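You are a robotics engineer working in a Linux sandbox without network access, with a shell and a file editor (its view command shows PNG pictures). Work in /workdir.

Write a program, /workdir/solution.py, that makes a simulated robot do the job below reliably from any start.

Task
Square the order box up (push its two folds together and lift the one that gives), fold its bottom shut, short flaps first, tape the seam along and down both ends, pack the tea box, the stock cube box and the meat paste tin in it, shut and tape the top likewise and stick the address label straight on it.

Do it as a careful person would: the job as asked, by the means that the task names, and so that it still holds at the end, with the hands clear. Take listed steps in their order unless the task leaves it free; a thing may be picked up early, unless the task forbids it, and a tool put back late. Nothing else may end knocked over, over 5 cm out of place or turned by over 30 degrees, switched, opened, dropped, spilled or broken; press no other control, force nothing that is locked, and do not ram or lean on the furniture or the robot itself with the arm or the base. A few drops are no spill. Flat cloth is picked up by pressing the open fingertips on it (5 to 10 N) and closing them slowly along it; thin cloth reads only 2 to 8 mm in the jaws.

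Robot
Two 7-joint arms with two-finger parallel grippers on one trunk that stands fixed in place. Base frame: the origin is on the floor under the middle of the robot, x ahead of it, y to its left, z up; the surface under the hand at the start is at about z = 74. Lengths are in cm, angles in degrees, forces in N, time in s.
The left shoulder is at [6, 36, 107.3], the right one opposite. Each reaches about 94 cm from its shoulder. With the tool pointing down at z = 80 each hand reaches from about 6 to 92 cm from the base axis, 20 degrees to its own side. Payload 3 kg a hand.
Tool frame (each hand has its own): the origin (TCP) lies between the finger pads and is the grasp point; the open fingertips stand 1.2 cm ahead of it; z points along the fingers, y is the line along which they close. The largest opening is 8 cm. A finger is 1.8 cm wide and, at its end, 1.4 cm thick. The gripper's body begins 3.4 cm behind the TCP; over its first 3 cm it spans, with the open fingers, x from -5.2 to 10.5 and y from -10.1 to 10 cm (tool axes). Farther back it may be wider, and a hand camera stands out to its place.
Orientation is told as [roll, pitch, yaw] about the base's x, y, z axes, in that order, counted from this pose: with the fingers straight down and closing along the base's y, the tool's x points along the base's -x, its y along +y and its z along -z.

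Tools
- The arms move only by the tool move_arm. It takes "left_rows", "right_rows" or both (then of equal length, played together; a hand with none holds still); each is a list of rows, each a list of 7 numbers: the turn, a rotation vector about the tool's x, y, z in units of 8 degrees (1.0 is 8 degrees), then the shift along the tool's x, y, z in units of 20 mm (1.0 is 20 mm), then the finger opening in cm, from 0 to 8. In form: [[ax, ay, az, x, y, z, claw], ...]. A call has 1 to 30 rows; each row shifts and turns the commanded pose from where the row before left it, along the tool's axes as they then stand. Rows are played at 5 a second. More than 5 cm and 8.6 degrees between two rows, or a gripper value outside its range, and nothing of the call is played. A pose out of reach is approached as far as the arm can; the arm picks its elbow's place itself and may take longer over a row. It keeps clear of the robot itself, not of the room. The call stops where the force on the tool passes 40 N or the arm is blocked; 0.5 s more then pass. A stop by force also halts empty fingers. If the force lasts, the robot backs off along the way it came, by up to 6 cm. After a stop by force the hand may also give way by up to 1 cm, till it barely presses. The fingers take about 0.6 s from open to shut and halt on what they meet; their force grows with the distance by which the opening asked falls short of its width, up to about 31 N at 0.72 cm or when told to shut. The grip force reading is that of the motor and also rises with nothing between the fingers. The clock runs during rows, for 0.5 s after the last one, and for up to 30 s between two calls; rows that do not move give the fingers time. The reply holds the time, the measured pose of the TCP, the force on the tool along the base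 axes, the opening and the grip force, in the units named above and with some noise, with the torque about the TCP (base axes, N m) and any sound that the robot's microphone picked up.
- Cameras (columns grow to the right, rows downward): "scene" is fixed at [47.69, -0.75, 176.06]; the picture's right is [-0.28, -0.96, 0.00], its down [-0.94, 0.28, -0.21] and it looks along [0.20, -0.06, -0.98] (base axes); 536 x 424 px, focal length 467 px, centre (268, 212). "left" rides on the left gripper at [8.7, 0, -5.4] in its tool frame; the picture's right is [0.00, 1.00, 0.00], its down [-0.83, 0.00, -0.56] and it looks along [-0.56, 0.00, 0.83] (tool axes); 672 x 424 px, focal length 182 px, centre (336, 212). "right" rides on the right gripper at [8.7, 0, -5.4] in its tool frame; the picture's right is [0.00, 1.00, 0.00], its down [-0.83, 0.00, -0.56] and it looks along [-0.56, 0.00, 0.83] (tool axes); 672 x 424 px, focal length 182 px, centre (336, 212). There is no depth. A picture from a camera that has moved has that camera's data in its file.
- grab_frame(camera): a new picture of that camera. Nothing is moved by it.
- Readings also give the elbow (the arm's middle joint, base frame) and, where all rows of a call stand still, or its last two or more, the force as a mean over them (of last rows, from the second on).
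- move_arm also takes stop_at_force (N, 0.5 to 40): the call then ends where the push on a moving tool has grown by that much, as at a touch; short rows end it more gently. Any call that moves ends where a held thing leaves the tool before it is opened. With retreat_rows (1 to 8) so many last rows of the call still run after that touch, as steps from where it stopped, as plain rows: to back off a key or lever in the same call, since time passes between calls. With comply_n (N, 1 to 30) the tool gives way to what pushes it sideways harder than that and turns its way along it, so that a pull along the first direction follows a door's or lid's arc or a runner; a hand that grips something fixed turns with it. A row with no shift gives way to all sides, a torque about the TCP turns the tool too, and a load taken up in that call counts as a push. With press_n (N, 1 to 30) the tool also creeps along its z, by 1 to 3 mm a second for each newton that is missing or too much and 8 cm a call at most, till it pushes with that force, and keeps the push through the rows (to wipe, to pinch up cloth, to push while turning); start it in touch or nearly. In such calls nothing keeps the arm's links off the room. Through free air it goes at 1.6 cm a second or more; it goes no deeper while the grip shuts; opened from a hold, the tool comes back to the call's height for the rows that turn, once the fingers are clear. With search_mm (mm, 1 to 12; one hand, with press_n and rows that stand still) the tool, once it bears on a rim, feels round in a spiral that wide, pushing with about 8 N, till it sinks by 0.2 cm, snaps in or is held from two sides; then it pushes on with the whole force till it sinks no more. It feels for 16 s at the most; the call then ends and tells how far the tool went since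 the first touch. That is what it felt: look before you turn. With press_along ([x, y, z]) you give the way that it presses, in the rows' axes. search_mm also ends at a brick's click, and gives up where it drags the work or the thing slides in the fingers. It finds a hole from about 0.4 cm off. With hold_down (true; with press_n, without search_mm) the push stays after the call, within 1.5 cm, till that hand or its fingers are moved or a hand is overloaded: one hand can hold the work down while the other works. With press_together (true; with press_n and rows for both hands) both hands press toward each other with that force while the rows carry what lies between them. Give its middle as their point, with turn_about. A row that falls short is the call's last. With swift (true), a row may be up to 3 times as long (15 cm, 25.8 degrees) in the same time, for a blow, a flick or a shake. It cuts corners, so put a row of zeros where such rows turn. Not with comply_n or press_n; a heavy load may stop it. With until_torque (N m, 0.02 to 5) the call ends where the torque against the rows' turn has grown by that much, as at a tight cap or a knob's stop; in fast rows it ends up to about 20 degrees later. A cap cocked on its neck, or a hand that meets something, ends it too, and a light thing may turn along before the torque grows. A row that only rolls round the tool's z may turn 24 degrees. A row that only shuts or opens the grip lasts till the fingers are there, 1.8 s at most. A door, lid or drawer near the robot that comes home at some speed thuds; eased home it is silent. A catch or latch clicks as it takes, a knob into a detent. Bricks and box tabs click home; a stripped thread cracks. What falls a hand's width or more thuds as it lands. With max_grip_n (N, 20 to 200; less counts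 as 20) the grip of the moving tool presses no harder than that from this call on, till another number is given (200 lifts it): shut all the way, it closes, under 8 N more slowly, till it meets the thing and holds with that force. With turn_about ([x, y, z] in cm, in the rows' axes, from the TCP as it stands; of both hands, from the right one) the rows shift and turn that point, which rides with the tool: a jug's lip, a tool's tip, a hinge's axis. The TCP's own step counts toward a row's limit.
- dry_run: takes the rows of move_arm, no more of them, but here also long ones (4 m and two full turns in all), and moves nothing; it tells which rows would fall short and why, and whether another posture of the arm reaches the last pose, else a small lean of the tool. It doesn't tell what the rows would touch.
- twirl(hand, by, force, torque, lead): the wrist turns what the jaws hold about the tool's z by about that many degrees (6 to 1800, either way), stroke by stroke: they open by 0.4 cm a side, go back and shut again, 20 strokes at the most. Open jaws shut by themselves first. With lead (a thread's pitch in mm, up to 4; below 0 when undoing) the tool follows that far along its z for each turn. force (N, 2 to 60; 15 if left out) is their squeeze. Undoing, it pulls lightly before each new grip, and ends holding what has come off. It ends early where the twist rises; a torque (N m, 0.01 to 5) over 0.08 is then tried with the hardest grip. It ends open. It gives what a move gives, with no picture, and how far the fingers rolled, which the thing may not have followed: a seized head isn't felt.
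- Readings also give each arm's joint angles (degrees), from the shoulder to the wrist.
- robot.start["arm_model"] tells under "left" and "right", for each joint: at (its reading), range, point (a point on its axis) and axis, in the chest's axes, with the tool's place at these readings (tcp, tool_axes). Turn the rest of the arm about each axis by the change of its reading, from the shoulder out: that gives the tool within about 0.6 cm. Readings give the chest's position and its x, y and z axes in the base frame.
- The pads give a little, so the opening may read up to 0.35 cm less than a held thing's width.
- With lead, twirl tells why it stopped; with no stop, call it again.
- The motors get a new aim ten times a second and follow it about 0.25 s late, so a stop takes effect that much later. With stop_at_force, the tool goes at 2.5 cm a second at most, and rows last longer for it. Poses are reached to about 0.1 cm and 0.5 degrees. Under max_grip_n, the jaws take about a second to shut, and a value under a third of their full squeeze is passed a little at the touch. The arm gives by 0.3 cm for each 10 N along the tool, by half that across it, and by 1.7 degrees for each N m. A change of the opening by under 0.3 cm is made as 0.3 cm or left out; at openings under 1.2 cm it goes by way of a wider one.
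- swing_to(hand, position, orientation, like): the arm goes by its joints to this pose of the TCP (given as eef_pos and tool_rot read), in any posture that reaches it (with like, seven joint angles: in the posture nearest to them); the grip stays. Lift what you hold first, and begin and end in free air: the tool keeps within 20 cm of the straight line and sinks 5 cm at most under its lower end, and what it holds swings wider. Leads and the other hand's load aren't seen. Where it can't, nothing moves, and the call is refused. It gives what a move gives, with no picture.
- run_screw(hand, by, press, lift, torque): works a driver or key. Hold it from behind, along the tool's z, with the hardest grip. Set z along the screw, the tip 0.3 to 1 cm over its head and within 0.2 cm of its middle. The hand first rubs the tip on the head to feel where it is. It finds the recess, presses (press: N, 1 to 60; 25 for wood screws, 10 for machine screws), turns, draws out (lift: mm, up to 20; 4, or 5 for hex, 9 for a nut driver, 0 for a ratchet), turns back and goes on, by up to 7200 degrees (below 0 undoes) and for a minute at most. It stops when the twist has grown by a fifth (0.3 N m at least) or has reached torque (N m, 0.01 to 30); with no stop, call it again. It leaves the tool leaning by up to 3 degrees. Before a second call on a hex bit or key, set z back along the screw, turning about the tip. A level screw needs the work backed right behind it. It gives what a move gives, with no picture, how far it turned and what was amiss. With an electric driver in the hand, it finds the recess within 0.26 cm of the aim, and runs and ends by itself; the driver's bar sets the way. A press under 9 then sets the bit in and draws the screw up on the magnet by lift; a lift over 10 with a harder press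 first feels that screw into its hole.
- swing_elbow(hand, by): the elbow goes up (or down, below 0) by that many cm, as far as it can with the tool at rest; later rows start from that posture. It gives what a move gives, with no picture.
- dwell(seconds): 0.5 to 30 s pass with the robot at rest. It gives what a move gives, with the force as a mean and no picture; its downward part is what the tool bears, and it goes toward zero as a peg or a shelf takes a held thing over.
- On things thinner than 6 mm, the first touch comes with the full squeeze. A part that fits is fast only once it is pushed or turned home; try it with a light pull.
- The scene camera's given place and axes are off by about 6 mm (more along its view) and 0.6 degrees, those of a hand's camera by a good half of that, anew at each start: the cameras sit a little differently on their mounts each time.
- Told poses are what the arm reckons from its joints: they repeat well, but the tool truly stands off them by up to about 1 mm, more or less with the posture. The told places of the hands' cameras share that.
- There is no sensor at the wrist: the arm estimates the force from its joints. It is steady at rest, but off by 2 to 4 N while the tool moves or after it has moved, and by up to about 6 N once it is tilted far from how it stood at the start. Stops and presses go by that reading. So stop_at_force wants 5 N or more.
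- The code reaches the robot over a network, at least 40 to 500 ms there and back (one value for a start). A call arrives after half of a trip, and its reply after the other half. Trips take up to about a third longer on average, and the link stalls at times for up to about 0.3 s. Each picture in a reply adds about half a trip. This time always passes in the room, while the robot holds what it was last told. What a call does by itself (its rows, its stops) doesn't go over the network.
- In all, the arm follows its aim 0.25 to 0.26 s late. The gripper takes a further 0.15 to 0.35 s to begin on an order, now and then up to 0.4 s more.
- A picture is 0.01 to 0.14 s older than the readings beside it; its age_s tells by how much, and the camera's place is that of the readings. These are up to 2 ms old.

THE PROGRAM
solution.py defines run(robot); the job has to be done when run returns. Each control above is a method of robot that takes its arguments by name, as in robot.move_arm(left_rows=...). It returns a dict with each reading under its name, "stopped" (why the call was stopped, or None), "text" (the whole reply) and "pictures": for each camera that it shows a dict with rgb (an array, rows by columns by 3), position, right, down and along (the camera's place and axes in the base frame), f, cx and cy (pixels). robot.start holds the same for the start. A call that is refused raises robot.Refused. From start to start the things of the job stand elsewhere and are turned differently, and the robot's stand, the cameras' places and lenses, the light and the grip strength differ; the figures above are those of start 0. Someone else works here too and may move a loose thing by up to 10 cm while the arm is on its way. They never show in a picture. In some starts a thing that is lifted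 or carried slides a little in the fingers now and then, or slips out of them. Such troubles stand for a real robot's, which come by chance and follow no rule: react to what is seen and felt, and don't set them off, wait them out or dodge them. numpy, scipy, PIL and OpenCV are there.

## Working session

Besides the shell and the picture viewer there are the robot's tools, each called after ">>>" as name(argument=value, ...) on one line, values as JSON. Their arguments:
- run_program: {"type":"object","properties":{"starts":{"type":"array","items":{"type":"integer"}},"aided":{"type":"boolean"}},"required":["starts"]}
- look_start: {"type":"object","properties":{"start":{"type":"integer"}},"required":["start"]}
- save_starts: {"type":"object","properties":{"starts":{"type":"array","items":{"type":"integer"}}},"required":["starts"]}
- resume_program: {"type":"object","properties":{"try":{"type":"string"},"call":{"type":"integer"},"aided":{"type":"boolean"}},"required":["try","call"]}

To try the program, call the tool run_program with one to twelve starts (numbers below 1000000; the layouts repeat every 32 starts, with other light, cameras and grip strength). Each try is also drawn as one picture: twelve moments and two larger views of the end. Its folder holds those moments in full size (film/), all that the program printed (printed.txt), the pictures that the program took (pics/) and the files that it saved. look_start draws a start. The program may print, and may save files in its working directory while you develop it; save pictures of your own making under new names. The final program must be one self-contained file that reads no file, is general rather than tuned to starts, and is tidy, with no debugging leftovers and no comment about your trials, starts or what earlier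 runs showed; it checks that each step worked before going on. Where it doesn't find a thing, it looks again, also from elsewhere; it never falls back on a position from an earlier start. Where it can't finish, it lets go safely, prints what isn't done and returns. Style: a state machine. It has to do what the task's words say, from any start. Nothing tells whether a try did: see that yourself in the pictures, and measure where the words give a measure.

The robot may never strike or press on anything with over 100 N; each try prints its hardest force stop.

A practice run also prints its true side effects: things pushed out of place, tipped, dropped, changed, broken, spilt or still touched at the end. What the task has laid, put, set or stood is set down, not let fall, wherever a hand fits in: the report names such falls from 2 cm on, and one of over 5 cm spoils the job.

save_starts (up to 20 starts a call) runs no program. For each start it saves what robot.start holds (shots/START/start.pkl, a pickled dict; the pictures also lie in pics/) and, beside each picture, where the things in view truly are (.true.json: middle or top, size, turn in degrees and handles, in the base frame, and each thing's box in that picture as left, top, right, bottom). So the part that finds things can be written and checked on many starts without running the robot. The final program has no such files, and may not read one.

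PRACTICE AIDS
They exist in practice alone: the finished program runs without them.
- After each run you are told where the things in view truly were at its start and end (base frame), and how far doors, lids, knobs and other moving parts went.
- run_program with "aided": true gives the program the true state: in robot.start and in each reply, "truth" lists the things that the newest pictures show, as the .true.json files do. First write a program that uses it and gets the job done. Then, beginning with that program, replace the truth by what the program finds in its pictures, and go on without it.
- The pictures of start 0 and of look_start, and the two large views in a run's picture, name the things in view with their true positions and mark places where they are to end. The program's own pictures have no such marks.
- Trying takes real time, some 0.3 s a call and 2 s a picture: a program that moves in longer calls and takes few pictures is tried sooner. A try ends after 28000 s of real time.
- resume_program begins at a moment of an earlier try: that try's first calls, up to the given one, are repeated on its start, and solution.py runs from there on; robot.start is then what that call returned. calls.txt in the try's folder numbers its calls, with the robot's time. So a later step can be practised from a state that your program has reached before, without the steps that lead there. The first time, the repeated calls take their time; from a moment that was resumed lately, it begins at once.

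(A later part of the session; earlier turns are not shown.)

```bash
cd /workdir; grep -n "^def \|^class \|    def " src/c_job.py | head -200; cat e.py
```

```text
5:def wrist_of(pose):
9:def hand_outline(hand, pose, opening):
21:def footprint(spot, length, width):
25:def blocks_of(name, spot):
32:def clearance(points, spot, blocks):
40:def spare_reach(hand, pose):
46:def pointing_down(swing, tilt=0.0):
54:class Clamp:
66:    def but(self, **changes):
69:    def poses(self, *gaps):
78:class Stowage:
119:class Job:
124:    def __init__(self, robot):
142:    def run(self, state='calibrate'):
154:    def stage(self, state):
157:    def step(self, state):
160:    def withdraw(self):
167:    def rise(self, height, *hands):
175:    def park(self, hand):
181:    def end(self):
186:    def deck(self):
190:    def seek(self, what, *ways_to_see):
200:    def recognise(self, name, views, **how):
204:    def find_box(self, shape, *others):
206:        def see(views):
216:    def check_box_stayed(self, shape):
221:    def find_thing(self, name):
228:    def look_closely(self, hand, name):
236:    def room(self, points, *ignored):
241:    def room_by_box(self, points, *ignored, box=None):
245:    def box_can_go(self, goal):
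251:    def calibrate(self):
261:    def survey(self):
270:    def tube_clamp(tube):
275:    def at_folds(blank, rest, shear, squeeze, lift=0.0, roll=None, lean=0.0, shift=0.0):
291:    def plan_squaring(self, blank):
293:        def merit(plan):
305:        def is_free(spot):
313:    def slide(self, hand, touch, shift, force=7):
323:    def square(self):
348:    def bend_over(self, hands):
370:    def benches(self):
376:    def choose_bench(self):
378:        def merit(spot):
385:    def tighten(self, clamp, unloaded):
395:    def quarter_turn(self, clamp, unloaded, spot, height):
407:    def leave(self, clamp):
410:    def stand_on_end(self):
429:    def slide_box(self, goal, *shapes):
435:        def pinch(share, up=0.0):
452:    def fold_short_flaps(self):
461:        def hands(angle, radius, gap=0.0, up=0.0):
475:        def fold(angles):
490:    def on_long_flap(self, hand, angle, gap=0.0, up=0.0):
499:    def fold_long_flaps(self):
503:        def hands(angle, gap=0.0, up=0.0):
516:    def fold_over_short_flap(self):
523:        def holding(back, up, lean=58):
542:    def tape(self):
549:    def inspect_tape(self):
564:    def tidy_gun(self):
583:    def lay_strip(self):
595:    def on_flaps(self, box, up):
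598:    def hold_flaps(self):
605:    def draw_box(self, goal):
615:    def hold_edge(self):
619:        def pose(across, up):
631:    def gun_grip(self, gun, up=0.0):
636:    def roller(self):
640:    def gun_pose(self, along, up, tilt=0.0, across=0.0, twist=0.0):
650:    def allow_for_creep(self, length):
655:    def holds_gun(self, hand='right'):
658:    def gun_hand(self, box, gun, margin=-0.5, ignored=()):
667:    def free_gun(self):
669:        def slides(box, margin):
687:    def take_gun(self):
711:    def grasp_gun(self, hand, approach):
728:    def close_on_gun(self, hand):
732:    def pass_gun(self):
757:    def left_of_box(self):
761:    def beside_box(self):
765:    def present_gun(self):
783:    def right_gun(self, turn_over=False):
789:        def pushing(gap):
804:    def turn_gun_over(self):
808:        def at_end(up, swing=-90, across=0.0):
824:    def roll(self, *points, **options):
830:    def start_tape(self):
848:    def roller_at(self):
854:    def feel_for_wall(self):
864:    def run_tape(self):
890:    def return_gun(self):
894:        def held():
919:    def packing_spot(self, bench=None):
924:    def turn_upright(self):
944:    def pack(self):
961:    def lies_in_box(self, name):
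969:    def grips(self, name, spot, margin=0.4, ignored=(), box=None):
985:    def make_room(self, name):
987:        def can_take(box, margin):
990:        def can_stow(box, margin):
1013:    def drags(self, name, can_take, box):
1027:    def touch(self, name, shift, box, margin=-0.5):
1036:        def leaning(tip, toward, lean, swing):
1039:        def room(opening, pose):
1055:    def drag(self, name, shift):
1069:    def holds(self, name):
1073:    def pick(self, name):
1096:    def stowed(name, box):
1105:    def carry(self, name, swing, start):
1126:    def stow(self, name, entry, goal):
1146:    def label_spot(self):
1150:    def at_label(spot, along, up, pitch, ahead):
1155:    def see_label_in_feeder(self, views):
1158:    def take_label(self):
1177:    def lay_label(self):
1182:        def holding(across, up):
1200:    def find_label_on_box(self):
1210:    def smooth_label(self):
1227:def run(robot):
def experiment(job,spy):
    r=spy.r; job.arms.reading=r.start; a=job.arms; a.sync('left','right'); a.claw={'left':6,'right':0}
    job.box=Spot(61.9,-10.2,-12.3); job.gun_home=Spot(74.8,-55.7,9.3)
    job.return_gun()
    job.rise(job.deck+12,'left')
    print(job.find_thing('tape gun'))
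```

```bash
cd /workdir; cat src/a_base.py; sed -n 1,270p src/c_job.py
```

```text
"""Erect, fill, tape and label the order box with two arms.

The job is a state machine (class Job). Each state looks with the hand cameras,
acts, checks the result and names the next state.

A pose is a pair (position, axes): the TCP in the base frame and a matrix whose
columns are the tool's x, y and z. Lengths are in cm, angles in degrees.
"""
from collections import Counter
from contextlib import suppress
from dataclasses import dataclass, replace
from functools import partial
from itertools import combinations, islice, product, takewhile

import cv2
import numpy as np
from numpy.lib.stride_tricks import sliding_window_view
from scipy.ndimage import map_coordinates
from scipy.optimize import least_squares
from scipy.spatial.transform import Rotation

X, Y, Z = np.eye(3)
TABLE = 74.0
SIDE = {'left': 1, 'right': -1}
SHOULDER = {hand: np.array([6.0, 36.0 * side, 107.3]) for hand, side in SIDE.items()}
TOOL_DOWN = np.diag([-1.0, 1.0, -1.0])
FINGER_WIDTH = 1.8
PLAIN_POSTURE = [0, -22, 10, 138, 0, 45, 15]

# The order box.
LENGTH, WIDTH, WALL, FLAP, BOARD = 24.0, 17.0, 10.1, 8.5, 0.35
HALF_LENGTH, HALF_WIDTH = LENGTH / 2 + BOARD, WIDTH / 2 + BOARD
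TUBE = WALL + 2 * FLAP

# The tape gun: its roller in the tool frame of the hand that holds it.
ROLLER, ROLLER_RADIUS = np.array([-17.25, -3.3, 0.0]), 1.25
HANDLE_WIDTH, HANDLE_HEIGHT = 2.2, 2.9
TAIL = 6.1  # how far down each end of the box the roller goes
PLATE_OVERHANG = 2.4  # when the gun lies on its other side, its plate covers that much more of the handle


class Setback(Exception):
    """A step has not worked. The job goes on from the state back_to, or else tries the same one again."""

    def __init__(self, trouble, back_to=None):
        super().__init__(trouble)
        self.back_to = back_to


def check(condition, trouble, back_to=None):
    if not condition:
        raise Setback(trouble, back_to)


# ---------------------------------------------------------------- geometry

def sind(angle):
    return np.sin(np.radians(angle))


def cosd(angle):
    return np.cos(np.radians(angle))


def unit(vector):
    return np.asarray(vector, float) / np.linalg.norm(vector)


def heading(angle):
    return np.array([cosd(angle), sind(angle), 0.0])


def bearing(vector):
    return np.degrees(np.arctan2(vector[1], vector[0]))


def wrap(angle, period=360):
    return (angle + period / 2) % period - period / 2


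def rot(axis, angle):
    return Rotation.from_rotvec(unit(axis) * np.radians(angle)).as_matrix()


def axes(z, x):
    """Tool axes with the fingers along z and the camera's side toward x."""
    z = unit(z)
    x = unit(x - z * (x @ z))
    return np.column_stack([x, np.cross(z, x), z])


def placing(tool_point, point, tool_axes):
    """The pose that brings a point of the tool to a point of the room."""
    return point - tool_axes @ np.asarray(tool_point, float), tool_axes


def shifted(pose, shift):
    return pose[0] + shift, pose[1]


def turn_between(start, end):
    return Rotation.from_matrix(start.T @ end).as_rotvec()


def roll_pitch_yaw(turn):
    yaw = bearing(turn[:, 0])
    rest = rot(Z, -yaw) @ turn
    return [float(angle) for angle in (-bearing(rest[1, 1:]), -bearing(rest[::2, 0]), yaw)]


@dataclass
class Spot:
    """A place on the table with a direction."""
    x: float
    y: float
    yaw: float
    fallen: bool = False  # what is there lies on another side than it should

    @property
    def centre(self):
        return np.array([self.x, self.y, TABLE])

    @property
    def along(self):
        return heading(self.yaw)

    @property
    def across(self):
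        return heading(self.yaw + 90)

    def point(self, along=0.0, across=0.0, up=0.0):
        return self.centre + along * self.along + across * self.across + up * Z

    def moved(self, along=0.0, across=0.0):
        return Spot(*self.point(along, across)[:2], self.yaw)

    def toward(self, other, share):
        return Spot(*np.array([1 - share, share]) @ [(spot.x, spot.y, spot.yaw) for spot in (self, other)])

    def distance(self, other):
        return np.hypot(self.x - other.x, self.y - other.y)


# ------------------------------------------------------------------ motion

class Arms:
    """Turns paths of poses into rows and keeps the latest readings."""

    def __init__(self, robot):
        self.robot = robot
        self.reading = robot.start
        self.claw = {hand: 8.0 for hand in SIDE}
        self.aim = {hand: self.pose(hand) for hand in SIDE}
        self.heard = ''

    def pose(self, hand):
        turn = Rotation.from_euler('xyz', self.reading[hand + '_tool_rot'], degrees=True)
        return np.array(self.reading[hand + '_eef_pos'], float), turn.as_matrix() @ TOOL_DOWN

    def force(self, hand):
        return np.array(self.reading[hand + '_wrist_force'], float)

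    def squeeze(self, leftward):
        """How hard the two hands push toward each other."""
        return (self.force('left') - self.force('right')) @ leftward / 2

    def width(self, hand):
        return self.reading[hand + '_width']

    def grip_force(self, hand):
        return self.reading[hand + '_grasp_force']

    def sync(self, *hands):
        for hand in hands:
            self.aim[hand] = self.pose(hand)

    def rows(self, hand, poses):
        rows, (position, tool_axes) = [], self.aim[hand]
        for next_position, next_axes in poses:
            turn = np.degrees(turn_between(tool_axes, next_axes)) / 8
            shift = tool_axes.T @ (next_position - position) / 2
            rows.append([*turn.tolist(), *shift.tolist(), float(self.claw[hand])])
            position, tool_axes = next_position, next_axes
        return rows

    def subdivide(self, path, step, turn, pivot):
        """One pose a row for each hand. The tool's point pivot goes in straight lines."""
        fine = {hand: [] for hand in path[0]}
        last = self.aim
        for poses in path:
            starts = {hand: last[hand][0] + last[hand][1] @ pivot for hand in fine}
            shifts = {hand: poses[hand][0] + poses[hand][1] @ pivot - starts[hand] for hand in fine}
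            turns = {hand: turn_between(last[hand][1], poses[hand][1]) for hand in fine}
            count = int(np.ceil(max(max(np.linalg.norm(shifts[hand]) / step,
                                        np.degrees(np.linalg.norm(turns[hand])) / turn, 0.5)
                                    for hand in fine) - 1e-6))
            for hand, k in product(fine, np.arange(1, count + 1) / count):
                tool_axes = last[hand][1] @ Rotation.from_rotvec(k * turns[hand]).as_matrix()
                fine[hand].append(placing(pivot, starts[hand] + k * shifts[hand], tool_axes))
            last = poses
        return fine

    def move(self, path, step=4.5, turn=8.0, claw=None, pivot=np.zeros(3), **options):
        """Play a list of {hand: pose}, at most step cm and turn degrees a row. False if stopped."""
        fine = self.subdivide(path, step, turn, pivot)
        if claw is not None:
            self.claw.update(dict.fromkeys(fine, claw))
        self.heard = ''
        for first in range(0, len(next(iter(fine.values()))), 30):
            part = {hand: poses[first:first + 30] for hand, poses in fine.items()}
            rows = {hand + '_rows': self.rows(hand, poses) for hand, poses in part.items()}
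            self.reading = self.robot.move_arm(**rows, **options)
            self.heard += ' '.join(line for line in self.reading['text'].splitlines() if line.startswith('heard'))
            self.aim = {**self.aim, **{hand: poses[-1] for hand, poses in part.items()}}
            short = any(np.linalg.norm(self.pose(hand)[0] - self.aim[hand][0]) > 2.0 for hand in part)
            if self.reading['stopped'] or short:
                self.sync(*part)
                return False
        return True

    def go(self, hand, *poses, **options):
        return self.move([{hand: pose} for pose in poses], **options)

    def shift(self, shifts, **options):
        return self.move([{hand: shifted(self.aim[hand], by) for hand, by in shifts.items()}], **options)

    def travel(self, path, **options):
        """A move through free air, which has to arrive."""
        self.sync(*path[0])
        check(self.move(path, **options), self.reading['stopped'] or 'an arm did not reach its place')
        if any(self.lags(hand) for hand in path[0]):
            self.sync(*path[0])
            self.move(path[-1:])

    def lags(self, hand):
        (position, tool_axes), aim = self.pose(hand), self.aim[hand]
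        return np.linalg.norm(position - aim[0]) > 0.25 or np.linalg.norm(turn_between(tool_axes, aim[1])) > 0.015

    def swing(self, hand, pose):
        """Go to a pose by the joints, into the plain posture."""
        self.reading = self.robot.swing_to(hand=hand, position=pose[0].tolist(),
                                           orientation=roll_pitch_yaw(pose[1] @ TOOL_DOWN), like=PLAIN_POSTURE)
        self.sync(hand)

    def cruise(self, path, **options):
        """A move high above the work. An arm that has wound itself up on the way swings on to the last pose."""
        self.sync(*path[0])
        self.move(path, **options)
        check(not self.reading['stopped'], self.reading['stopped'])
        for hand, pose in path[-1].items():
            if np.linalg.norm(self.pose(hand)[0] - pose[0]) > 2:
                self.swing(hand, pose)
            elif np.abs(self.reading[hand + '_joint angles'][0:5:2]).max() > 75:
                with suppress(self.robot.Refused):
                    self.swing(hand, pose)

    def raise_elbow(self, hand):
        """Stand the forearm up over the wrist, where it keeps off what is beside the hand."""
        self.reading = self.robot.swing_elbow(hand=hand, by=20)

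    def grip(self, hand, opening, **options):
        self.go(hand, self.aim[hand], self.aim[hand], claw=opening, **options)
        return self.width(hand)

    def pressing(self, hand, direction, force, unloaded):
        """The options for a move that presses that way with so much more force than unloaded."""
        return {'press_n': float(np.clip(force - unloaded @ direction, 1, 30)),
                'press_along': (self.aim[hand][1].T @ direction).tolist()}

    def bear_down(self, hand, force, unloaded):
        """From a touch, or nearly, press down with so much more force than unloaded. False if nothing bears it."""
        for _ in range(10):
            missing = force - (self.force(hand) - unloaded)[2]
            if missing < 2:
                return True
            self.shift({hand: -np.clip(missing / 40, 0.08, 0.3) * Z})
        return False


# --------------------------------------------------------------- clearance

def wrist_of(pose):
    return pose[0] - 20.7 * pose[1][:, 2]


def hand_outline(hand, pose, opening):
    """Points on the outside of a gripper and of the wrist's housing, which faces the elbow."""
    body = product((-2.2, 2.2), np.linspace(-10, 10, 9), (-3.4, -10, -12.5, -15))
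    block = product((-5.2,), (-1.5, 1.5), (-4.6, -8))
    camera = product((6, 8, 10.5), (-1.5, 1.5), (-4.6, -7.5))
    fingers = product((-0.9, 0.9), np.outer((-1, 1), (opening / 2, opening / 2 + 1.4)).ravel(), (1.2,))
    gripper = np.vstack([*body, *block, *camera, *fingers, sheet(circle(5), -14), sheet(circle(5), -20)])
    housing = np.vstack([sheet(circle(5.5, 8.8), side) for side in (-5, 2, 9.5)])[:, (0, 2, 1)]
    wrist_axes = axes(pose[1][:, 2], (SHOULDER[hand] - wrist_of(pose)) / 2 + 22 * Z)
    return np.vstack([pose[0] + gripper @ pose[1].T, wrist_of(pose) + housing @ wrist_axes.T])


def footprint(spot, length, width):
    return np.array([spot.point(a * length / 2, b * width / 2, 1) for a, b in product(np.linspace(-1, 1, 5), repeat=2)])


def blocks_of(name, spot):
    blocks = np.array(BLOCKS[name])
    if not spot.fallen:
        return blocks
    return blocks[:, (0, 2, 1, 3, 4)] if name in GOODS else blocks * (1, 1, 1, 1, -1)


def clearance(points, spot, blocks):
    """How far the points keep from blocks that stand on the table; below 0 inside one."""
    blocks = np.array(blocks, float)
    local = (np.atleast_2d(points) - spot.centre) @ np.column_stack([spot.along, spot.across, Z])
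    excess = np.abs(local[:, None] - sheet(blocks[:, 3:], 0)) - blocks[:, :3] * (0.5, 0.5, 1)
    return np.min(np.linalg.norm(np.maximum(excess, 0), axis=2) + np.minimum(excess.max(axis=2), 0))


def spare_reach(hand, pose):
    """How much farther the arm could stretch."""
    offset = (SHOULDER[hand] - wrist_of(pose)) @ pose[1]
    return 70.5 - np.hypot(offset[2], np.linalg.norm(offset[:2]) - 8.8)


def pointing_down(swing, tilt=0.0):
    """Tool axes with the camera swung round from the robot's side and lowered by tilt."""
    return rot(Z, swing) @ TOOL_DOWN @ rot(Y, -tilt)


# --------------------------------------------------------------------- job

@dataclass(frozen=True)
class Clamp:
    """Both hands' fingertips against opposite walls of the box. They slide if they lean much."""
    spot: Spot      # under the point between the hands
    half: float     # from that point to the walls
    height: float
    rolls: tuple    # of the left and the right hand, from the camera pointing up
    gap: float = 0.0
    turn: float = 0.0

    TIP = np.array([0.9, 0.0, 1.2])
    LEAN = 12

    def but(self, **changes):
        return replace(self, **changes)

    def poses(self, *gaps):
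        across, poses = self.spot.across, {}
        for (hand, side), roll, gap in zip(SIDE.items(), self.rolls, gaps or [self.gap] * 2):
            tool_axes = rot(across, roll + self.turn) @ axes(-side * across * cosd(self.LEAN) - Z * sind(self.LEAN), Z)
            poses[hand] = placing(self.TIP, self.spot.point(0, side * (self.half + gap), self.height), tool_axes)
        return poses


@dataclass(frozen=True)
class Stowage:
    """How one of the goods is held and where it goes on the floor of the box."""
    hand: str           # its camera points to the long wall on its own side
    place: tuple        # the middle of the thing, along and across the box
    overhang: float     # how far that lies from the TCP toward the camera
    grip_height: float  # the TCP above its underside
    tilt: float = 0.0   # of the hand alone, toward its camera
    lean: float = 0.0   # of hand and thing, away from the robot
    spare: float = 0.0  # left under it, so that the fingers keep off its neighbour


# The hand all but fills the box, and the short flaps sweep its ends when they are
# creased. So the goods go in near the middle, the lowest first.
STOWAGE = {
    'stock cube box': Stowage('right', (-3.8, -0.1), 2.3, 2.1, lean=20.0),
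    'meat paste tin': Stowage('right', (1.45, 5.2), -0.7, 3.3, tilt=16.0),
    'tea box': Stowage('left', (2.05, -3.1), -0.45, 3.7, lean=-8.0, spare=0.7),
}

# Where the left hand goes to calibrate its camera (x, y, height, swing, tilt); the right one mirrors it.
SURVEY = [(50, 24, 29, 0, 40), (62, 38, 30, 25, 5), (66, 26, 28, -30, -5), (68, 32, 30, -85, 15), (60, 30, 30, -45, 25),
          (58, 20, 38, 10, 5)]

# Where the hands go to look at the work: x, to either side of the box, height and tilt.
VIEWPOINTS = [(49, 22, 39, 20), (56, 34, 38, 12), (44, 17, 44, 22)]

# The shapes that the box goes through, each with the state that takes it on from there.
STAGES = {'flat': 'square', 'lying': 'stand_on_end', 'open': 'fold_short_flaps', 'short flaps shut': 'fold_long_flaps',
          'long flaps ajar': 'tape', 'shut': 'inspect_tape'}

# How the tape gun sits in the jaws, as a shift and a turn: when taken from its upper side, and from the other.
NO_SLIP = np.zeros(3), np.eye(3)
BEHIND_PLATE = -PLATE_OVERHANG * X, np.eye(3)

# Ever harder tries to cut the tape: how far the roller goes toward the wall and up, and the gun's tilt.
CUTTING = [(0.1, 0, 46), (0.25, 0, 41), (0.45, 0.2, 40), (0.65, 0.5, 39), (0.85, 0.8, 37), (1, 1.1, 34)]

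STEPS = ['square the box up', 'fold the bottom shut', 'tape the bottom', 'pack the goods',
         'fold the top shut', 'tape the top', 'stick the label on']


class Job:
    """The state machine. Each state is a method that returns the next one."""

    VISITS = 10  # to one state, at one stage of the job

    def __init__(self, robot):
        self.arms = Arms(robot)
        self.cameras = Cameras(robot)
        self.box = Spot(65, -8, 0)  # until it has been seen: in front of the robot
        self.table_edge = None
        self.blank = None           # where it lay flat: that much of the table is free
        self.bench = None           # where it is worked on
        self.things = {}
        self.bumps = Counter()      # how often a hand has met something on its way to each
        self.handled = set()        # the things that have been in the jaws
        self.gun_home = None
        self.gun_slip = NO_SLIP     # how the gun has shifted and turned in the jaws
        self.strips = Counter()     # of tape, on each end of the box
        self.upright = False
        self.packed = set()
        self.done = set()
        self.visits = Counter()

    def run(self, state='calibrate'):
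        while state and self.visits[self.stage(state)] < self.VISITS:
            self.visits[self.stage(state)] += 1
            try:
                state = self.step(state)
            except (Setback, self.arms.robot.Refused) as trouble:
                print(f'{state}: {trouble}')
                self.withdraw()
                state = getattr(trouble, 'back_to', None) or state
        missing = [step for step in STEPS if step not in self.done] + ['put the tape gun back'] * bool(self.gun_home)
        print('Not done: ' + ', '.join(missing) if missing else 'The order is packed, taped and labelled.')

    def stage(self, state):
        return state, self.end, len(self.packed)

    def step(self, state):
        return getattr(self, state)()

    def withdraw(self):
        """Let go and take the hands up. A state puts down what it carries before it fails."""
        for hand in SIDE:
            self.arms.sync(hand)
            self.arms.grip(hand, min(self.arms.width(hand) + 1.5, 8))
        self.rise(self.deck + 15)

    def rise(self, height, *hands):
        """Lift the hands straight up to at least that height over the table."""
        hands = hands or SIDE
        for _ in range(2):
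            self.arms.sync(*hands)
            if self.arms.shift({hand: max(0, TABLE + height - self.arms.aim[hand][0][2]) * Z for hand in hands}):
                break

    def park(self, hand):
        self.arms.cruise([{hand: (np.array([42, 58 * SIDE[hand], TABLE + 40]), TOOL_DOWN)}])

    # ---- what is where

    @property
    def end(self):
        """The end of the box that is up."""
        return 'top' if self.upright else 'bottom'

    @property
    def deck(self):
        """The height of that end when it is shut."""
        return 10.64 if self.upright else 18.87

    def seek(self, what, *ways_to_see):
        """Look with both hands, from one viewpoint after another, until one of the ways finds it in the views."""
        for see, (x, aside, up, tilt) in product(ways_to_see, VIEWPOINTS):
            self.arms.cruise([{hand: (np.array([x, self.box.y + side * aside, TABLE + up]), pointing_down(0, tilt))
                               for hand, side in SIDE.items()}], claw=8)
            found = see(self.cameras.look(*SIDE))
            if found:
                return found
        raise Setback(f'the {what} is not to be seen')

    def recognise(self, name, views, **how):
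        """Look for it anywhere but in the middle of another thing."""
        return see_thing(views, name, lambda spot: self.room(spot.point(up=1), name) < -2, **how)

    def find_box(self, shape, *others):
        """Look at the box and at what is round it. If it has one of the other shapes, go to the state for that."""
        def see(views):
            for name, spot in self.things.items():
                self.things[name] = self.recognise(name, views, near=spot) or spot
            return next(filter(None, (see_box(views, (shape, *others), self.box.yaw + turn, self.deck)
                                      for turn in (0, -60, 60))), None)

        seen, self.box = self.seek('box', see)
        check(seen == shape, f'the box is not as expected ({seen})', back_to=STAGES[seen])
        return self.box

    def check_box_stayed(self, shape):
        """A last look from where the hands are."""
        found = see_box(self.cameras.look(*SIDE), [shape], self.box.yaw, self.deck)
        check(not found or found[1].distance(self.box) < 1.5, 'the box has been moved')

    def find_thing(self, name):
        """Look for it round its last place, then all over the table."""
        places = [self.things[name], None] if name in self.things else [None]
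        self.things[name] = self.seek(name, *[partial(self.recognise, name, near=near, anyhow=name in self.handled)
                                              for near in places])
        return self.things[name]

    def look_closely(self, hand, name):
        """Whether the thing has stayed where it was seen."""
        before = self.things[name]
        found = self.recognise(name, self.cameras.look(hand), near=before, sure=0.45)
        check(found, f'the {name} is not where it was')
        self.things[name] = found
        return found.distance(before) < 1.5

    def room(self, points, *ignored):
        """How far the points keep from the things on the table."""
        return min((clearance(points, spot, blocks_of(name, spot)) for name, spot in self.things.items()
                    if name not in ignored), default=np.inf)

    def room_by_box(self, points, *ignored, box=None):
        block = (2 * HALF_LENGTH, 2 * HALF_WIDTH, self.deck + FLAP + 0.2, 0, 0)
        return min(self.room(points, *ignored), clearance(points, box or self.box, [block]) - 1)

    def box_can_go(self, goal):
        return all(self.room(footprint(self.box.toward(goal, share), 2 * HALF_LENGTH, 2 * HALF_WIDTH)) > 1
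                   for share in (0.5, 1))

    # ---- getting to know the table

    def calibrate(self):
        views = []
        for x, y, up, swing, tilt in SURVEY:
            self.arms.travel([{hand: (np.array([x, side * y - 4, TABLE + up]), pointing_down(side * swing, tilt))
                               for hand, side in SIDE.items()}], claw=8)
            views += self.cameras.look(*SIDE)
        self.cameras.calibrate(views)
        self.table_edge = see_table_edge(views)
        return 'survey'

    def survey(self):
        self.blank = self.find_box('flat')
        for name in LOOKS:
            self.find_thing(name)
        return 'square'

    # ---- squaring the box up

    @staticmethod
    def tube_clamp(tube):
```

```bash
cd /workdir; sed -n 536,925p src/c_job.py
```

```text
        arms.go('left', flap('left', 0, 1.5), step=2)
        both = [{'left': flap('left', angle), 'right': flap('right', 60 + angle / 6)} for angle in range(0, 61, 10)]
        check(arms.move(both, step=1, stop_at_force=20), 'the left long flap jammed')

    # ---- taping

    def tape(self):
        self.find_thing('tape gun')
        self.find_box('long flaps ajar', 'short flaps shut', 'shut')
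        self.done.add(f'fold the {self.end} shut')
        self.lay_strip()
        return 'inspect_tape'

    def inspect_tape(self):
        self.find_thing('tape gun')
        box = self.find_box('shut', 'long flaps ajar')
        views = self.cameras.look(*SIDE)
        self.arms.cruise([{'left': (box.point(-HALF_LENGTH - 13, 5, self.deck + up), pointing_down(box.yaw, 25))}
                          for up in (17, 10)])
        views += self.cameras.look('left')
        self.rise(self.deck + 17, 'left')
        if see_tape(views, box, self.deck):
            self.done.add(f'tape the {self.end}')
        elif self.strips[self.end] < 3:
            self.lay_strip()
            raise Setback('the seam needed another strip of tape')
        return 'tidy_gun'

    def tidy_gun(self):
        """See that the tape gun lies where it was taken from. The job does not wait long for that."""
        onward = 'take_label' if self.upright else 'turn_upright'
        if self.visits[self.stage('tidy_gun')] == self.VISITS:
            return onward
        gun, home = self.find_thing('tape gun'), self.gun_home
        if not home or not gun.fallen and gun.distance(home) < 2 and abs(wrap(gun.yaw - home.yaw)) < 10:
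            self.gun_home = None
            if self.box.distance(self.bench) > 6 and self.box_can_go(self.bench):
                self.draw_box(self.bench)
            return onward
        self.take_gun()
        try:
            if gun.fallen:
                self.present_gun()
        finally:
            self.return_gun()
        return 'tidy_gun'

    def lay_strip(self):
        self.take_gun()
        try:
            self.present_gun()
            self.hold_flaps()
            self.start_tape()
            self.run_tape()
            self.strips[self.end] += 1
        finally:
            self.return_gun()
        self.rise(self.deck + 12, 'left')

    def on_flaps(self, box, up):
        return placing((0.9, 0, 1.2), box.point(-9, 0, self.deck + up), rot(box.across, -12) @ axes(-Z, -box.along))

    def hold_flaps(self):
        """The left hand holds both long flaps down near the robot's end."""
        self.arms.travel([{'left': self.on_flaps(self.box, 10)}], claw=8)
        unloaded = self.arms.force('left')
        check(self.arms.go('left', self.on_flaps(self.box, -0.2), step=1) and self.arms.bear_down('left', 22, unloaded),
              'the long flaps could not be held down')

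    def draw_box(self, goal):
        """Slide the box with the fingertips on its long flaps."""
        self.park('right')
        self.hold_flaps()
        depth = self.arms.aim['left'][0][2] - self.on_flaps(self.box, 0)[0][2]
        self.arms.go('left', *[self.on_flaps(self.box.toward(goal, share), depth) for share in (0.25, 0.5, 0.75, 1)],
                     step=0.6, turn=2)
        self.box = goal
        self.rise(self.deck + 15, 'left')

    def hold_edge(self):
        """The left hand moves out of the gun's way and holds the box by its left edge."""
        arms, box = self.arms, self.box

        def pose(across, up):
            return placing((-0.9, 0, 1.2), box.point(2, across, self.deck + up),
                           axes(-box.across * sind(55) - Z * cosd(55), Z))

        position, tool_axes = arms.aim['left']
        aside = position + 8 * Z + 24 * box.across
        arms.go('left', (position + 5 * Z, tool_axes), (aside, axes(-Z, -box.along)), step=3)
        arms.travel([{'left': p} for p in ((aside, axes(-Z, -box.across)), pose(15, 4), pose(7.6, 1.2))], claw=6)
        unloaded = arms.force('left')
        arms.go('left', pose(7.6, -0.2), step=0.4)
        arms.bear_down('left', 20, unloaded)

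    def gun_grip(self, gun, up=0.0):
        shift, turn = self.gun_slip
        return placing(shift, gun.point(up=HANDLE_HEIGHT + up), axes(-Z, -gun.along) @ turn.T)

    @property
    def roller(self):
        shift, turn = self.gun_slip
        return shift + turn @ ROLLER

    def gun_pose(self, along, up, tilt=0.0, across=0.0, twist=0.0):
        """The roller at that place from the middle of the box's upper end, the gun tilted toward the robot.

        With twist, the hand rolls on against the handle and so urges the roller toward the robot.
        """
        box = self.box
        position, tool_axes = placing(self.roller, box.point(along, across, self.deck + up),
                                      rot(box.across, -tilt) @ axes(box.across, Z) @ self.gun_slip[1].T)
        return position, rot(box.across, twist) @ tool_axes

    def allow_for_creep(self, length):
        """The gun has slid that far out of the jaws."""
        shift, turn = self.gun_slip
        self.gun_slip = shift - length * turn @ X, turn

    def holds_gun(self, hand='right'):
        return abs(self.arms.width(hand) - HANDLE_WIDTH) < 0.4

    def gun_hand(self, box, gun, margin=-0.5, ignored=()):
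        """The hand that can take the gun with the box standing there, if possible the right one; or None."""
        pose = gun.point(-PLATE_OVERHANG * gun.fallen, 0, HANDLE_HEIGHT), pointing_down(gun.yaw)
        for hand in ('right', 'left') if gun.y > box.y else ('right',):
            if (spare_reach(hand, pose) > 1.5 + margin
                    and self.room_by_box(hand_outline(hand, pose, 5), 'tape gun', *ignored, box=box) > margin):
                return hand
        return None

    def free_gun(self):
        """Slide the gun to where a hand can take it. If the box is in the way, slide that aside first."""
        def slides(box, margin):
            return (shift for shift in islice(self.drags('tape gun', partial(self.gun_hand, box), box), 4)
                    if self.touch('tape gun', shift, box, margin))

        shift = next(slides(self.box, -0.5), None)
        if shift is not None:
            self.drag('tape gun', shift)
            return
        places = [Spot(self.bench.x - back, self.bench.y + aside, self.bench.yaw + turn)
                  for back, aside, turn in product((0, 5), (-15, -8, 0, 8, 15), (-20, 0, 20))
                  if not back or self.bench.x - back > self.table_edge + 11]
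        for box in sorted(places, key=lambda box: box.distance(self.box) + abs(box.yaw - self.box.yaw) / 5):
            if self.box_can_go(box) and (self.gun_hand(box, self.things['tape gun'], 1.5)
                                         or next(slides(box, 1.5), None) is not None):
                self.draw_box(box)
                return
        raise Setback('there is no room to take the tape gun')

    def take_gun(self):
        """Bring the gun over its own place in the right hand, from wherever it lies, and the box to its bench."""
        gun = self.things['tape gun']
        astray = self.box.distance(self.bench) > 3.5 or abs(self.box.yaw - self.bench.yaw) > 10
        if astray and self.gun_hand(self.bench, gun) and self.box_can_go(self.bench):
            self.draw_box(self.bench)
            raise Setback('the box had to be slid back to its place')
        hand = self.gun_hand(self.box, gun)
        if hand != 'right':
            self.gun_home = self.gun_home or gun
            (self.pass_gun if hand else self.free_gun)()
            raise Setback('the tape gun did not lie where the right hand could take it')
        # From any other side than the right it has to pass over the flaps, and its nose may droop.
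        approach, lift = (22, 18) if gun.y < self.box.y - 22 else (self.deck + 12, self.deck + 21)
        if gun.y > self.box.y - 12:
            self.park('left')
        gun = self.grasp_gun('right', approach)
        self.gun_home = self.gun_home or gun
        self.arms.go('right', *[self.gun_grip(gun.toward(self.gun_home, share), lift) for share in (0, 0.5, 1)],
                     step=2.5)
        if astray:
            self.return_gun()
            raise Setback('the tape gun had to be taken out of the way of the box')

    def grasp_gun(self, hand, approach):
        """Come down on its handle from that height, looking on the way. Returns where it lies."""
        arms, gun = self.arms, self.things['tape gun']
        easy = bearing(gun.centre - SHOULDER[hand]) - 45 * SIDE[hand]
        gun = self.things['tape gun'] = replace(gun, yaw=easy + wrap(gun.yaw - easy))
        for up, back, shares in ((approach, 6, (0.5, 1)), (12, 2, (1,))):
            above = gun.point(-back, 0, HANDLE_HEIGHT + up)
            arms.travel([{hand: (above, pointing_down(gun.yaw * share))} for share in shares], claw=8)
            self.look_closely(hand, 'tape gun')
            gun = self.things['tape gun']
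        self.gun_slip = BEHIND_PLATE if gun.fallen else NO_SLIP
        arms.travel([{hand: self.gun_grip(gun, 6)}], claw=5, stop_at_force=15)
        check(arms.go(hand, self.gun_grip(gun), step=0.5, stop_at_force=10), 'the hand came down on the tape gun')
        self.close_on_gun(hand)
        self.handled.add('tape gun')
        return gun

    def close_on_gun(self, hand):
        self.arms.grip(hand, 0, max_grip_n=200)
        check(self.holds_gun(hand), 'the jaws missed the tape gun')

    def pass_gun(self):
        """The left hand hangs the gun beside the box. The right one takes it from the other side and lays it down."""
        arms, box, hanging = self.arms, self.box, self.left_of_box()
        self.park('right')
        gun = self.grasp_gun('left', self.deck + 12)
        way = [self.gun_grip(gun.toward(box.moved(0, 19), share), self.deck + 21) for share in (0, 0.5, 1)]
        facing = hanging[0] + PLATE_OVERHANG * (Z if gun.fallen else -Z), axes(-box.across, Z)
        waiting = shifted(hanging, -14 * box.across)
        try:
            arms.travel([{'left': pose} for pose in (*way, facing)], step=2.5, turn=6)
            arms.travel([{'right': shifted(self.beside_box(), 10 * Z)}, {'right': waiting}], claw=6)
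            arms.go('right', hanging, step=1.5)
            self.close_on_gun('right')
        except Setback:
            if self.holds_gun('left'):
                arms.grip('right', 6)
                self.park('right')
                arms.go('left', *way[::-1], step=2.5, turn=6)
                arms.go('left', self.gun_grip(gun), step=0.5, stop_at_force=7)
            raise
        arms.grip('left', 6)
        arms.go('left', shifted(facing, 14 * box.across), step=2)
        self.gun_slip = NO_SLIP if gun.fallen else BEHIND_PLATE
        self.return_gun()

    def left_of_box(self):
        """Where the gun hangs for the left hand to work on it."""
        return self.box.point(0, 19, 36), axes(self.box.across, Z)

    def beside_box(self):
        """Where the gun hangs on its way between its place and the box."""
        return self.box.point(4, -28, 29), axes(self.box.across, Z)

    def present_gun(self):
        """Hang the gun beyond the far end. Its weight can turn it in the jaws, so the left hand looks how it sits."""
        arms, gun = self.arms, self.things['tape gun']
        check(self.holds_gun(), 'the tape gun slipped from the jaws')
        arms.travel([{'right': self.beside_box()}], step=2.5, turn=6)
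        if gun.fallen:
            self.right_gun(turn_over=True)
        else:
            arms.travel([{'right': self.gun_pose(16.5, -2, 0, -15)}], step=2.5, turn=6)
        for last in (False, True):
            arms.travel([{'right': self.gun_pose(16.5, -2)}], step=2.5, turn=6)
            arms.travel([{'left': (self.box.point(-6, 4, self.deck + 29), pointing_down(self.box.yaw, 45))}])
            self.gun_slip = see_gun_slip(self.cameras.look('left'), arms.pose('right')) or self.gun_slip
            check(self.gun_slip[0][0] > -2.5, 'the tape gun has slid down in the jaws')
            if last or self.gun_slip[1][0, 2] < sind(6):
                return
            self.right_gun()

    def right_gun(self, turn_over=False):
        """Hang the gun to the left of the box, where the left fingertips push it back into line with the jaws."""
        arms, box, shift, hanging = self.arms, self.box, self.gun_slip[0], self.left_of_box()
        high = shifted(hanging, (self.deck - 7) * Z)
        aside = box.point(0, 42, 36), pointing_down(box.yaw)

        def pushing(gap):
            return placing((0, 0, 1.2), hanging[0] + hanging[1] @ (shift + (-9, 0, 2.5 + gap)), axes(-box.across, Z))

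        arms.travel([{'left': aside}, {'left': pushing(13)}], claw=1)
        self.rise(self.deck + 29, 'right')
        arms.travel([{'right': high}, {'right': hanging}], step=2.5)
        arms.go('left', pushing(6), step=2.5)
        arms.go('left', pushing(0), step=0.5, stop_at_force=10)
        arms.travel([{'left': pushing(13)}, {'left': aside}])
        self.gun_slip = shift, np.eye(3)
        if turn_over:
            self.turn_gun_over()
            arms.travel([{'left': aside}])
        arms.travel([{'right': high}, {'right': self.gun_pose(16.5, 11.5)}], step=2.5)

    def turn_gun_over(self):
        """The left hand takes the handle's end and turns the hanging gun half round; the right one takes it back."""
        arms, box, hanging = self.arms, self.box, self.left_of_box()

        def at_end(up, swing=-90, across=0.0):
            return hanging[0] + (10 - PLATE_OVERHANG + up) * Z + across * box.across, pointing_down(box.yaw + swing)

        arms.travel([{'left': at_end(6, across=14)}, {'left': at_end(6)}], claw=6)
        check(arms.go('left', at_end(0), step=0.5, stop_at_force=10), 'the hand came down on the tape gun')
        self.close_on_gun('left')
        arms.grip('right', 6)
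        arms.go('right', shifted(hanging, -14 * box.across), step=2)
        arms.go('left', at_end(0, 0), at_end(0, 90), turn=5)
        hanging = shifted(hanging, -PLATE_OVERHANG * Z)
        arms.go('right', shifted(hanging, -14 * box.across), shifted(hanging, -5 * box.across), hanging, step=1.5)
        self.close_on_gun('right')
        arms.grip('left', 6)
        arms.go('left', at_end(6, 90), at_end(6, 90, 14), step=2)
        self.gun_slip = NO_SLIP

    def roll(self, *points, **options):
        """Take the roller through points as gun_pose has them. Returns whether tape was heard coming off the roll."""
        self.arms.go('right', *[self.gun_pose(*point) for point in points], pivot=self.roller, **options)
        check(self.arms.width('right') > 1, 'the tape gun slipped from the jaws')
        return 'rip' in self.arms.heard

    def start_tape(self):
        """Press the tape onto the far end and roll it up to the edge.

        The gun pries a weak grip open, but the grip stiffens the farther the handle twists in it.
        """
        wall, tilt = HALF_LENGTH + ROLLER_RADIUS - 1.1, 7
        for twist in np.interp(self.arms.grip_force('right'), (20, 28), (13, 0)) + np.array([0, 5, 10]):
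            self.roll((15, -1, tilt), (15, -TAIL, tilt), step=1.5, turn=4)
            taken = self.roll((wall, -TAIL, tilt), (wall, -TAIL, tilt, 0, twist), (wall, 2.4 - TAIL, tilt, 0, twist),
                              step=0.4, turn=3)
            self.allow_for_creep(0.04 * twist)
            if taken:
                self.roll((wall, -0.4, tilt, 0, twist), (wall, -0.4, tilt), step=0.4, turn=3)
                self.roll((wall, 1.0, tilt), (wall, 1.6, tilt), (11.3, 1.9, 10), step=0.3)
                return
            self.roll((wall, 2.4 - TAIL, tilt), (15, 2.4 - TAIL, tilt), step=0.5, turn=3)
        raise Setback('the tape did not take on the far end')

    def roller_at(self):
        """How far along and how far up the roller is aimed, as gun_pose counts."""
        position, tool_axes = self.arms.aim['right']
        offset = position + tool_axes @ self.roller - self.box.point(up=self.deck)
        return offset @ self.box.along, offset[2]

    def feel_for_wall(self):
        """Press the roller toward the near end until it bears on it. Returns how far along that is."""
        arms, along, unloaded = self.arms, self.box.along, self.arms.force('right')
        for _ in range(6):
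            arms.go('right', *[arms.aim['right']] * 12, **arms.pressing('right', along, 5, unloaded))
            arms.sync('right')
            if (unloaded - arms.force('right')) @ along > 2.5 or self.roller_at()[0] > -13.3:
                break
        return min(self.roller_at()[0], -11.5)

    def run_tape(self):
        """Roll the tape along the seam and down the near end, and cut it."""
        arms, roll = self.arms, self.roll
        level = ROLLER_RADIUS - 0.2
        roll((11.3, 1.6, 10))
        arms.bear_down('right', 9, arms.force('right'))
        self.allow_for_creep(self.roller_at()[1] - level)
        roll((7.5, level, 16), step=0.5)
        self.hold_edge()
        roll((-10, level, 18), step=0.7)
        roll((-11, level, 40), (-11.5, level - 0.25, 60), (-12.2, level - 0.35, 78), step=0.4, turn=5)
        # No tape comes off while the roller is caught on the edge. Then it has to go round it more widely.
        for out in (-14.8, -15.8, -16.8):
            roll((-13.5, 0.6, 78), (out, 0.2, 78), (out, -0.9, 78), step=0.3)
            wall = self.feel_for_wall()
            if roll((wall + 0.15, -1.5, 78), (wall + 0.33, -TAIL, 78), step=0.5):
                break
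        # The blade cuts when the gun is tilted up. In a weak grip it sags, and so forces the jaws a little apart.
        for closer, up, tilt in CUTTING:
            sag = min(np.degrees((arms.width('right') - HANDLE_WIDTH) / FINGER_WIDTH), 10)
            roll((wall + closer, up - TAIL, tilt, 0, -sag), step=0.5, turn=3)
            if 'snap' in arms.heard:
                break
        roll((wall - 5, -TAIL, 41), step=1)
        roll((wall - 5, 0, 41), (wall - 4, 4, 10), (-4, 4, 5, -20), step=2.5, turn=6)

    def return_gun(self):
        """Lay the gun in its place, for as long as it stays in the jaws."""
        arms, home = self.arms, self.gun_home

        def held():
            return arms.width('right') > 1

        position, way = arms.pose('right')[0], [self.beside_box(), self.gun_grip(home, 18)]
        if np.linalg.norm((position - home.centre)[:2]) < 5:
            del way[0]
        elif held() and (position - self.box.centre) @ self.box.across > -15:
            self.rise(self.deck + 29, 'right')
            way[0] = shifted(way[0], self.deck * Z)
        for pose in way:
            if held() and not arms.go('right', pose, step=2.5, turn=6) and held():
                with suppress(arms.robot.Refused):
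                    arms.swing('right', pose)
        if held():
            arms.sync('right')
            arms.go('right', self.gun_grip(home, 1.5), step=1.5)
        if held():
            height = arms.aim['right'][0][2] - self.gun_grip(home)[0][2]
            arms.shift({'right': -(height + 0.2) * Z}, step=0.3, stop_at_force=7)
            self.things['tape gun'] = home
        arms.grip('right', 5)
        self.rise(24, 'right')

    # ---- packing

    def packing_spot(self, bench=None):
        """In line with the right arm, the open box leaves room for its wrist between the flaps."""
        bench = bench or self.bench
        return replace(bench, yaw=bearing(bench.centre - SHOULDER['right']) - 10)

    def turn_upright(self):
        """Clamp the box by its long walls and turn it over, resting it on its end half way."""
```

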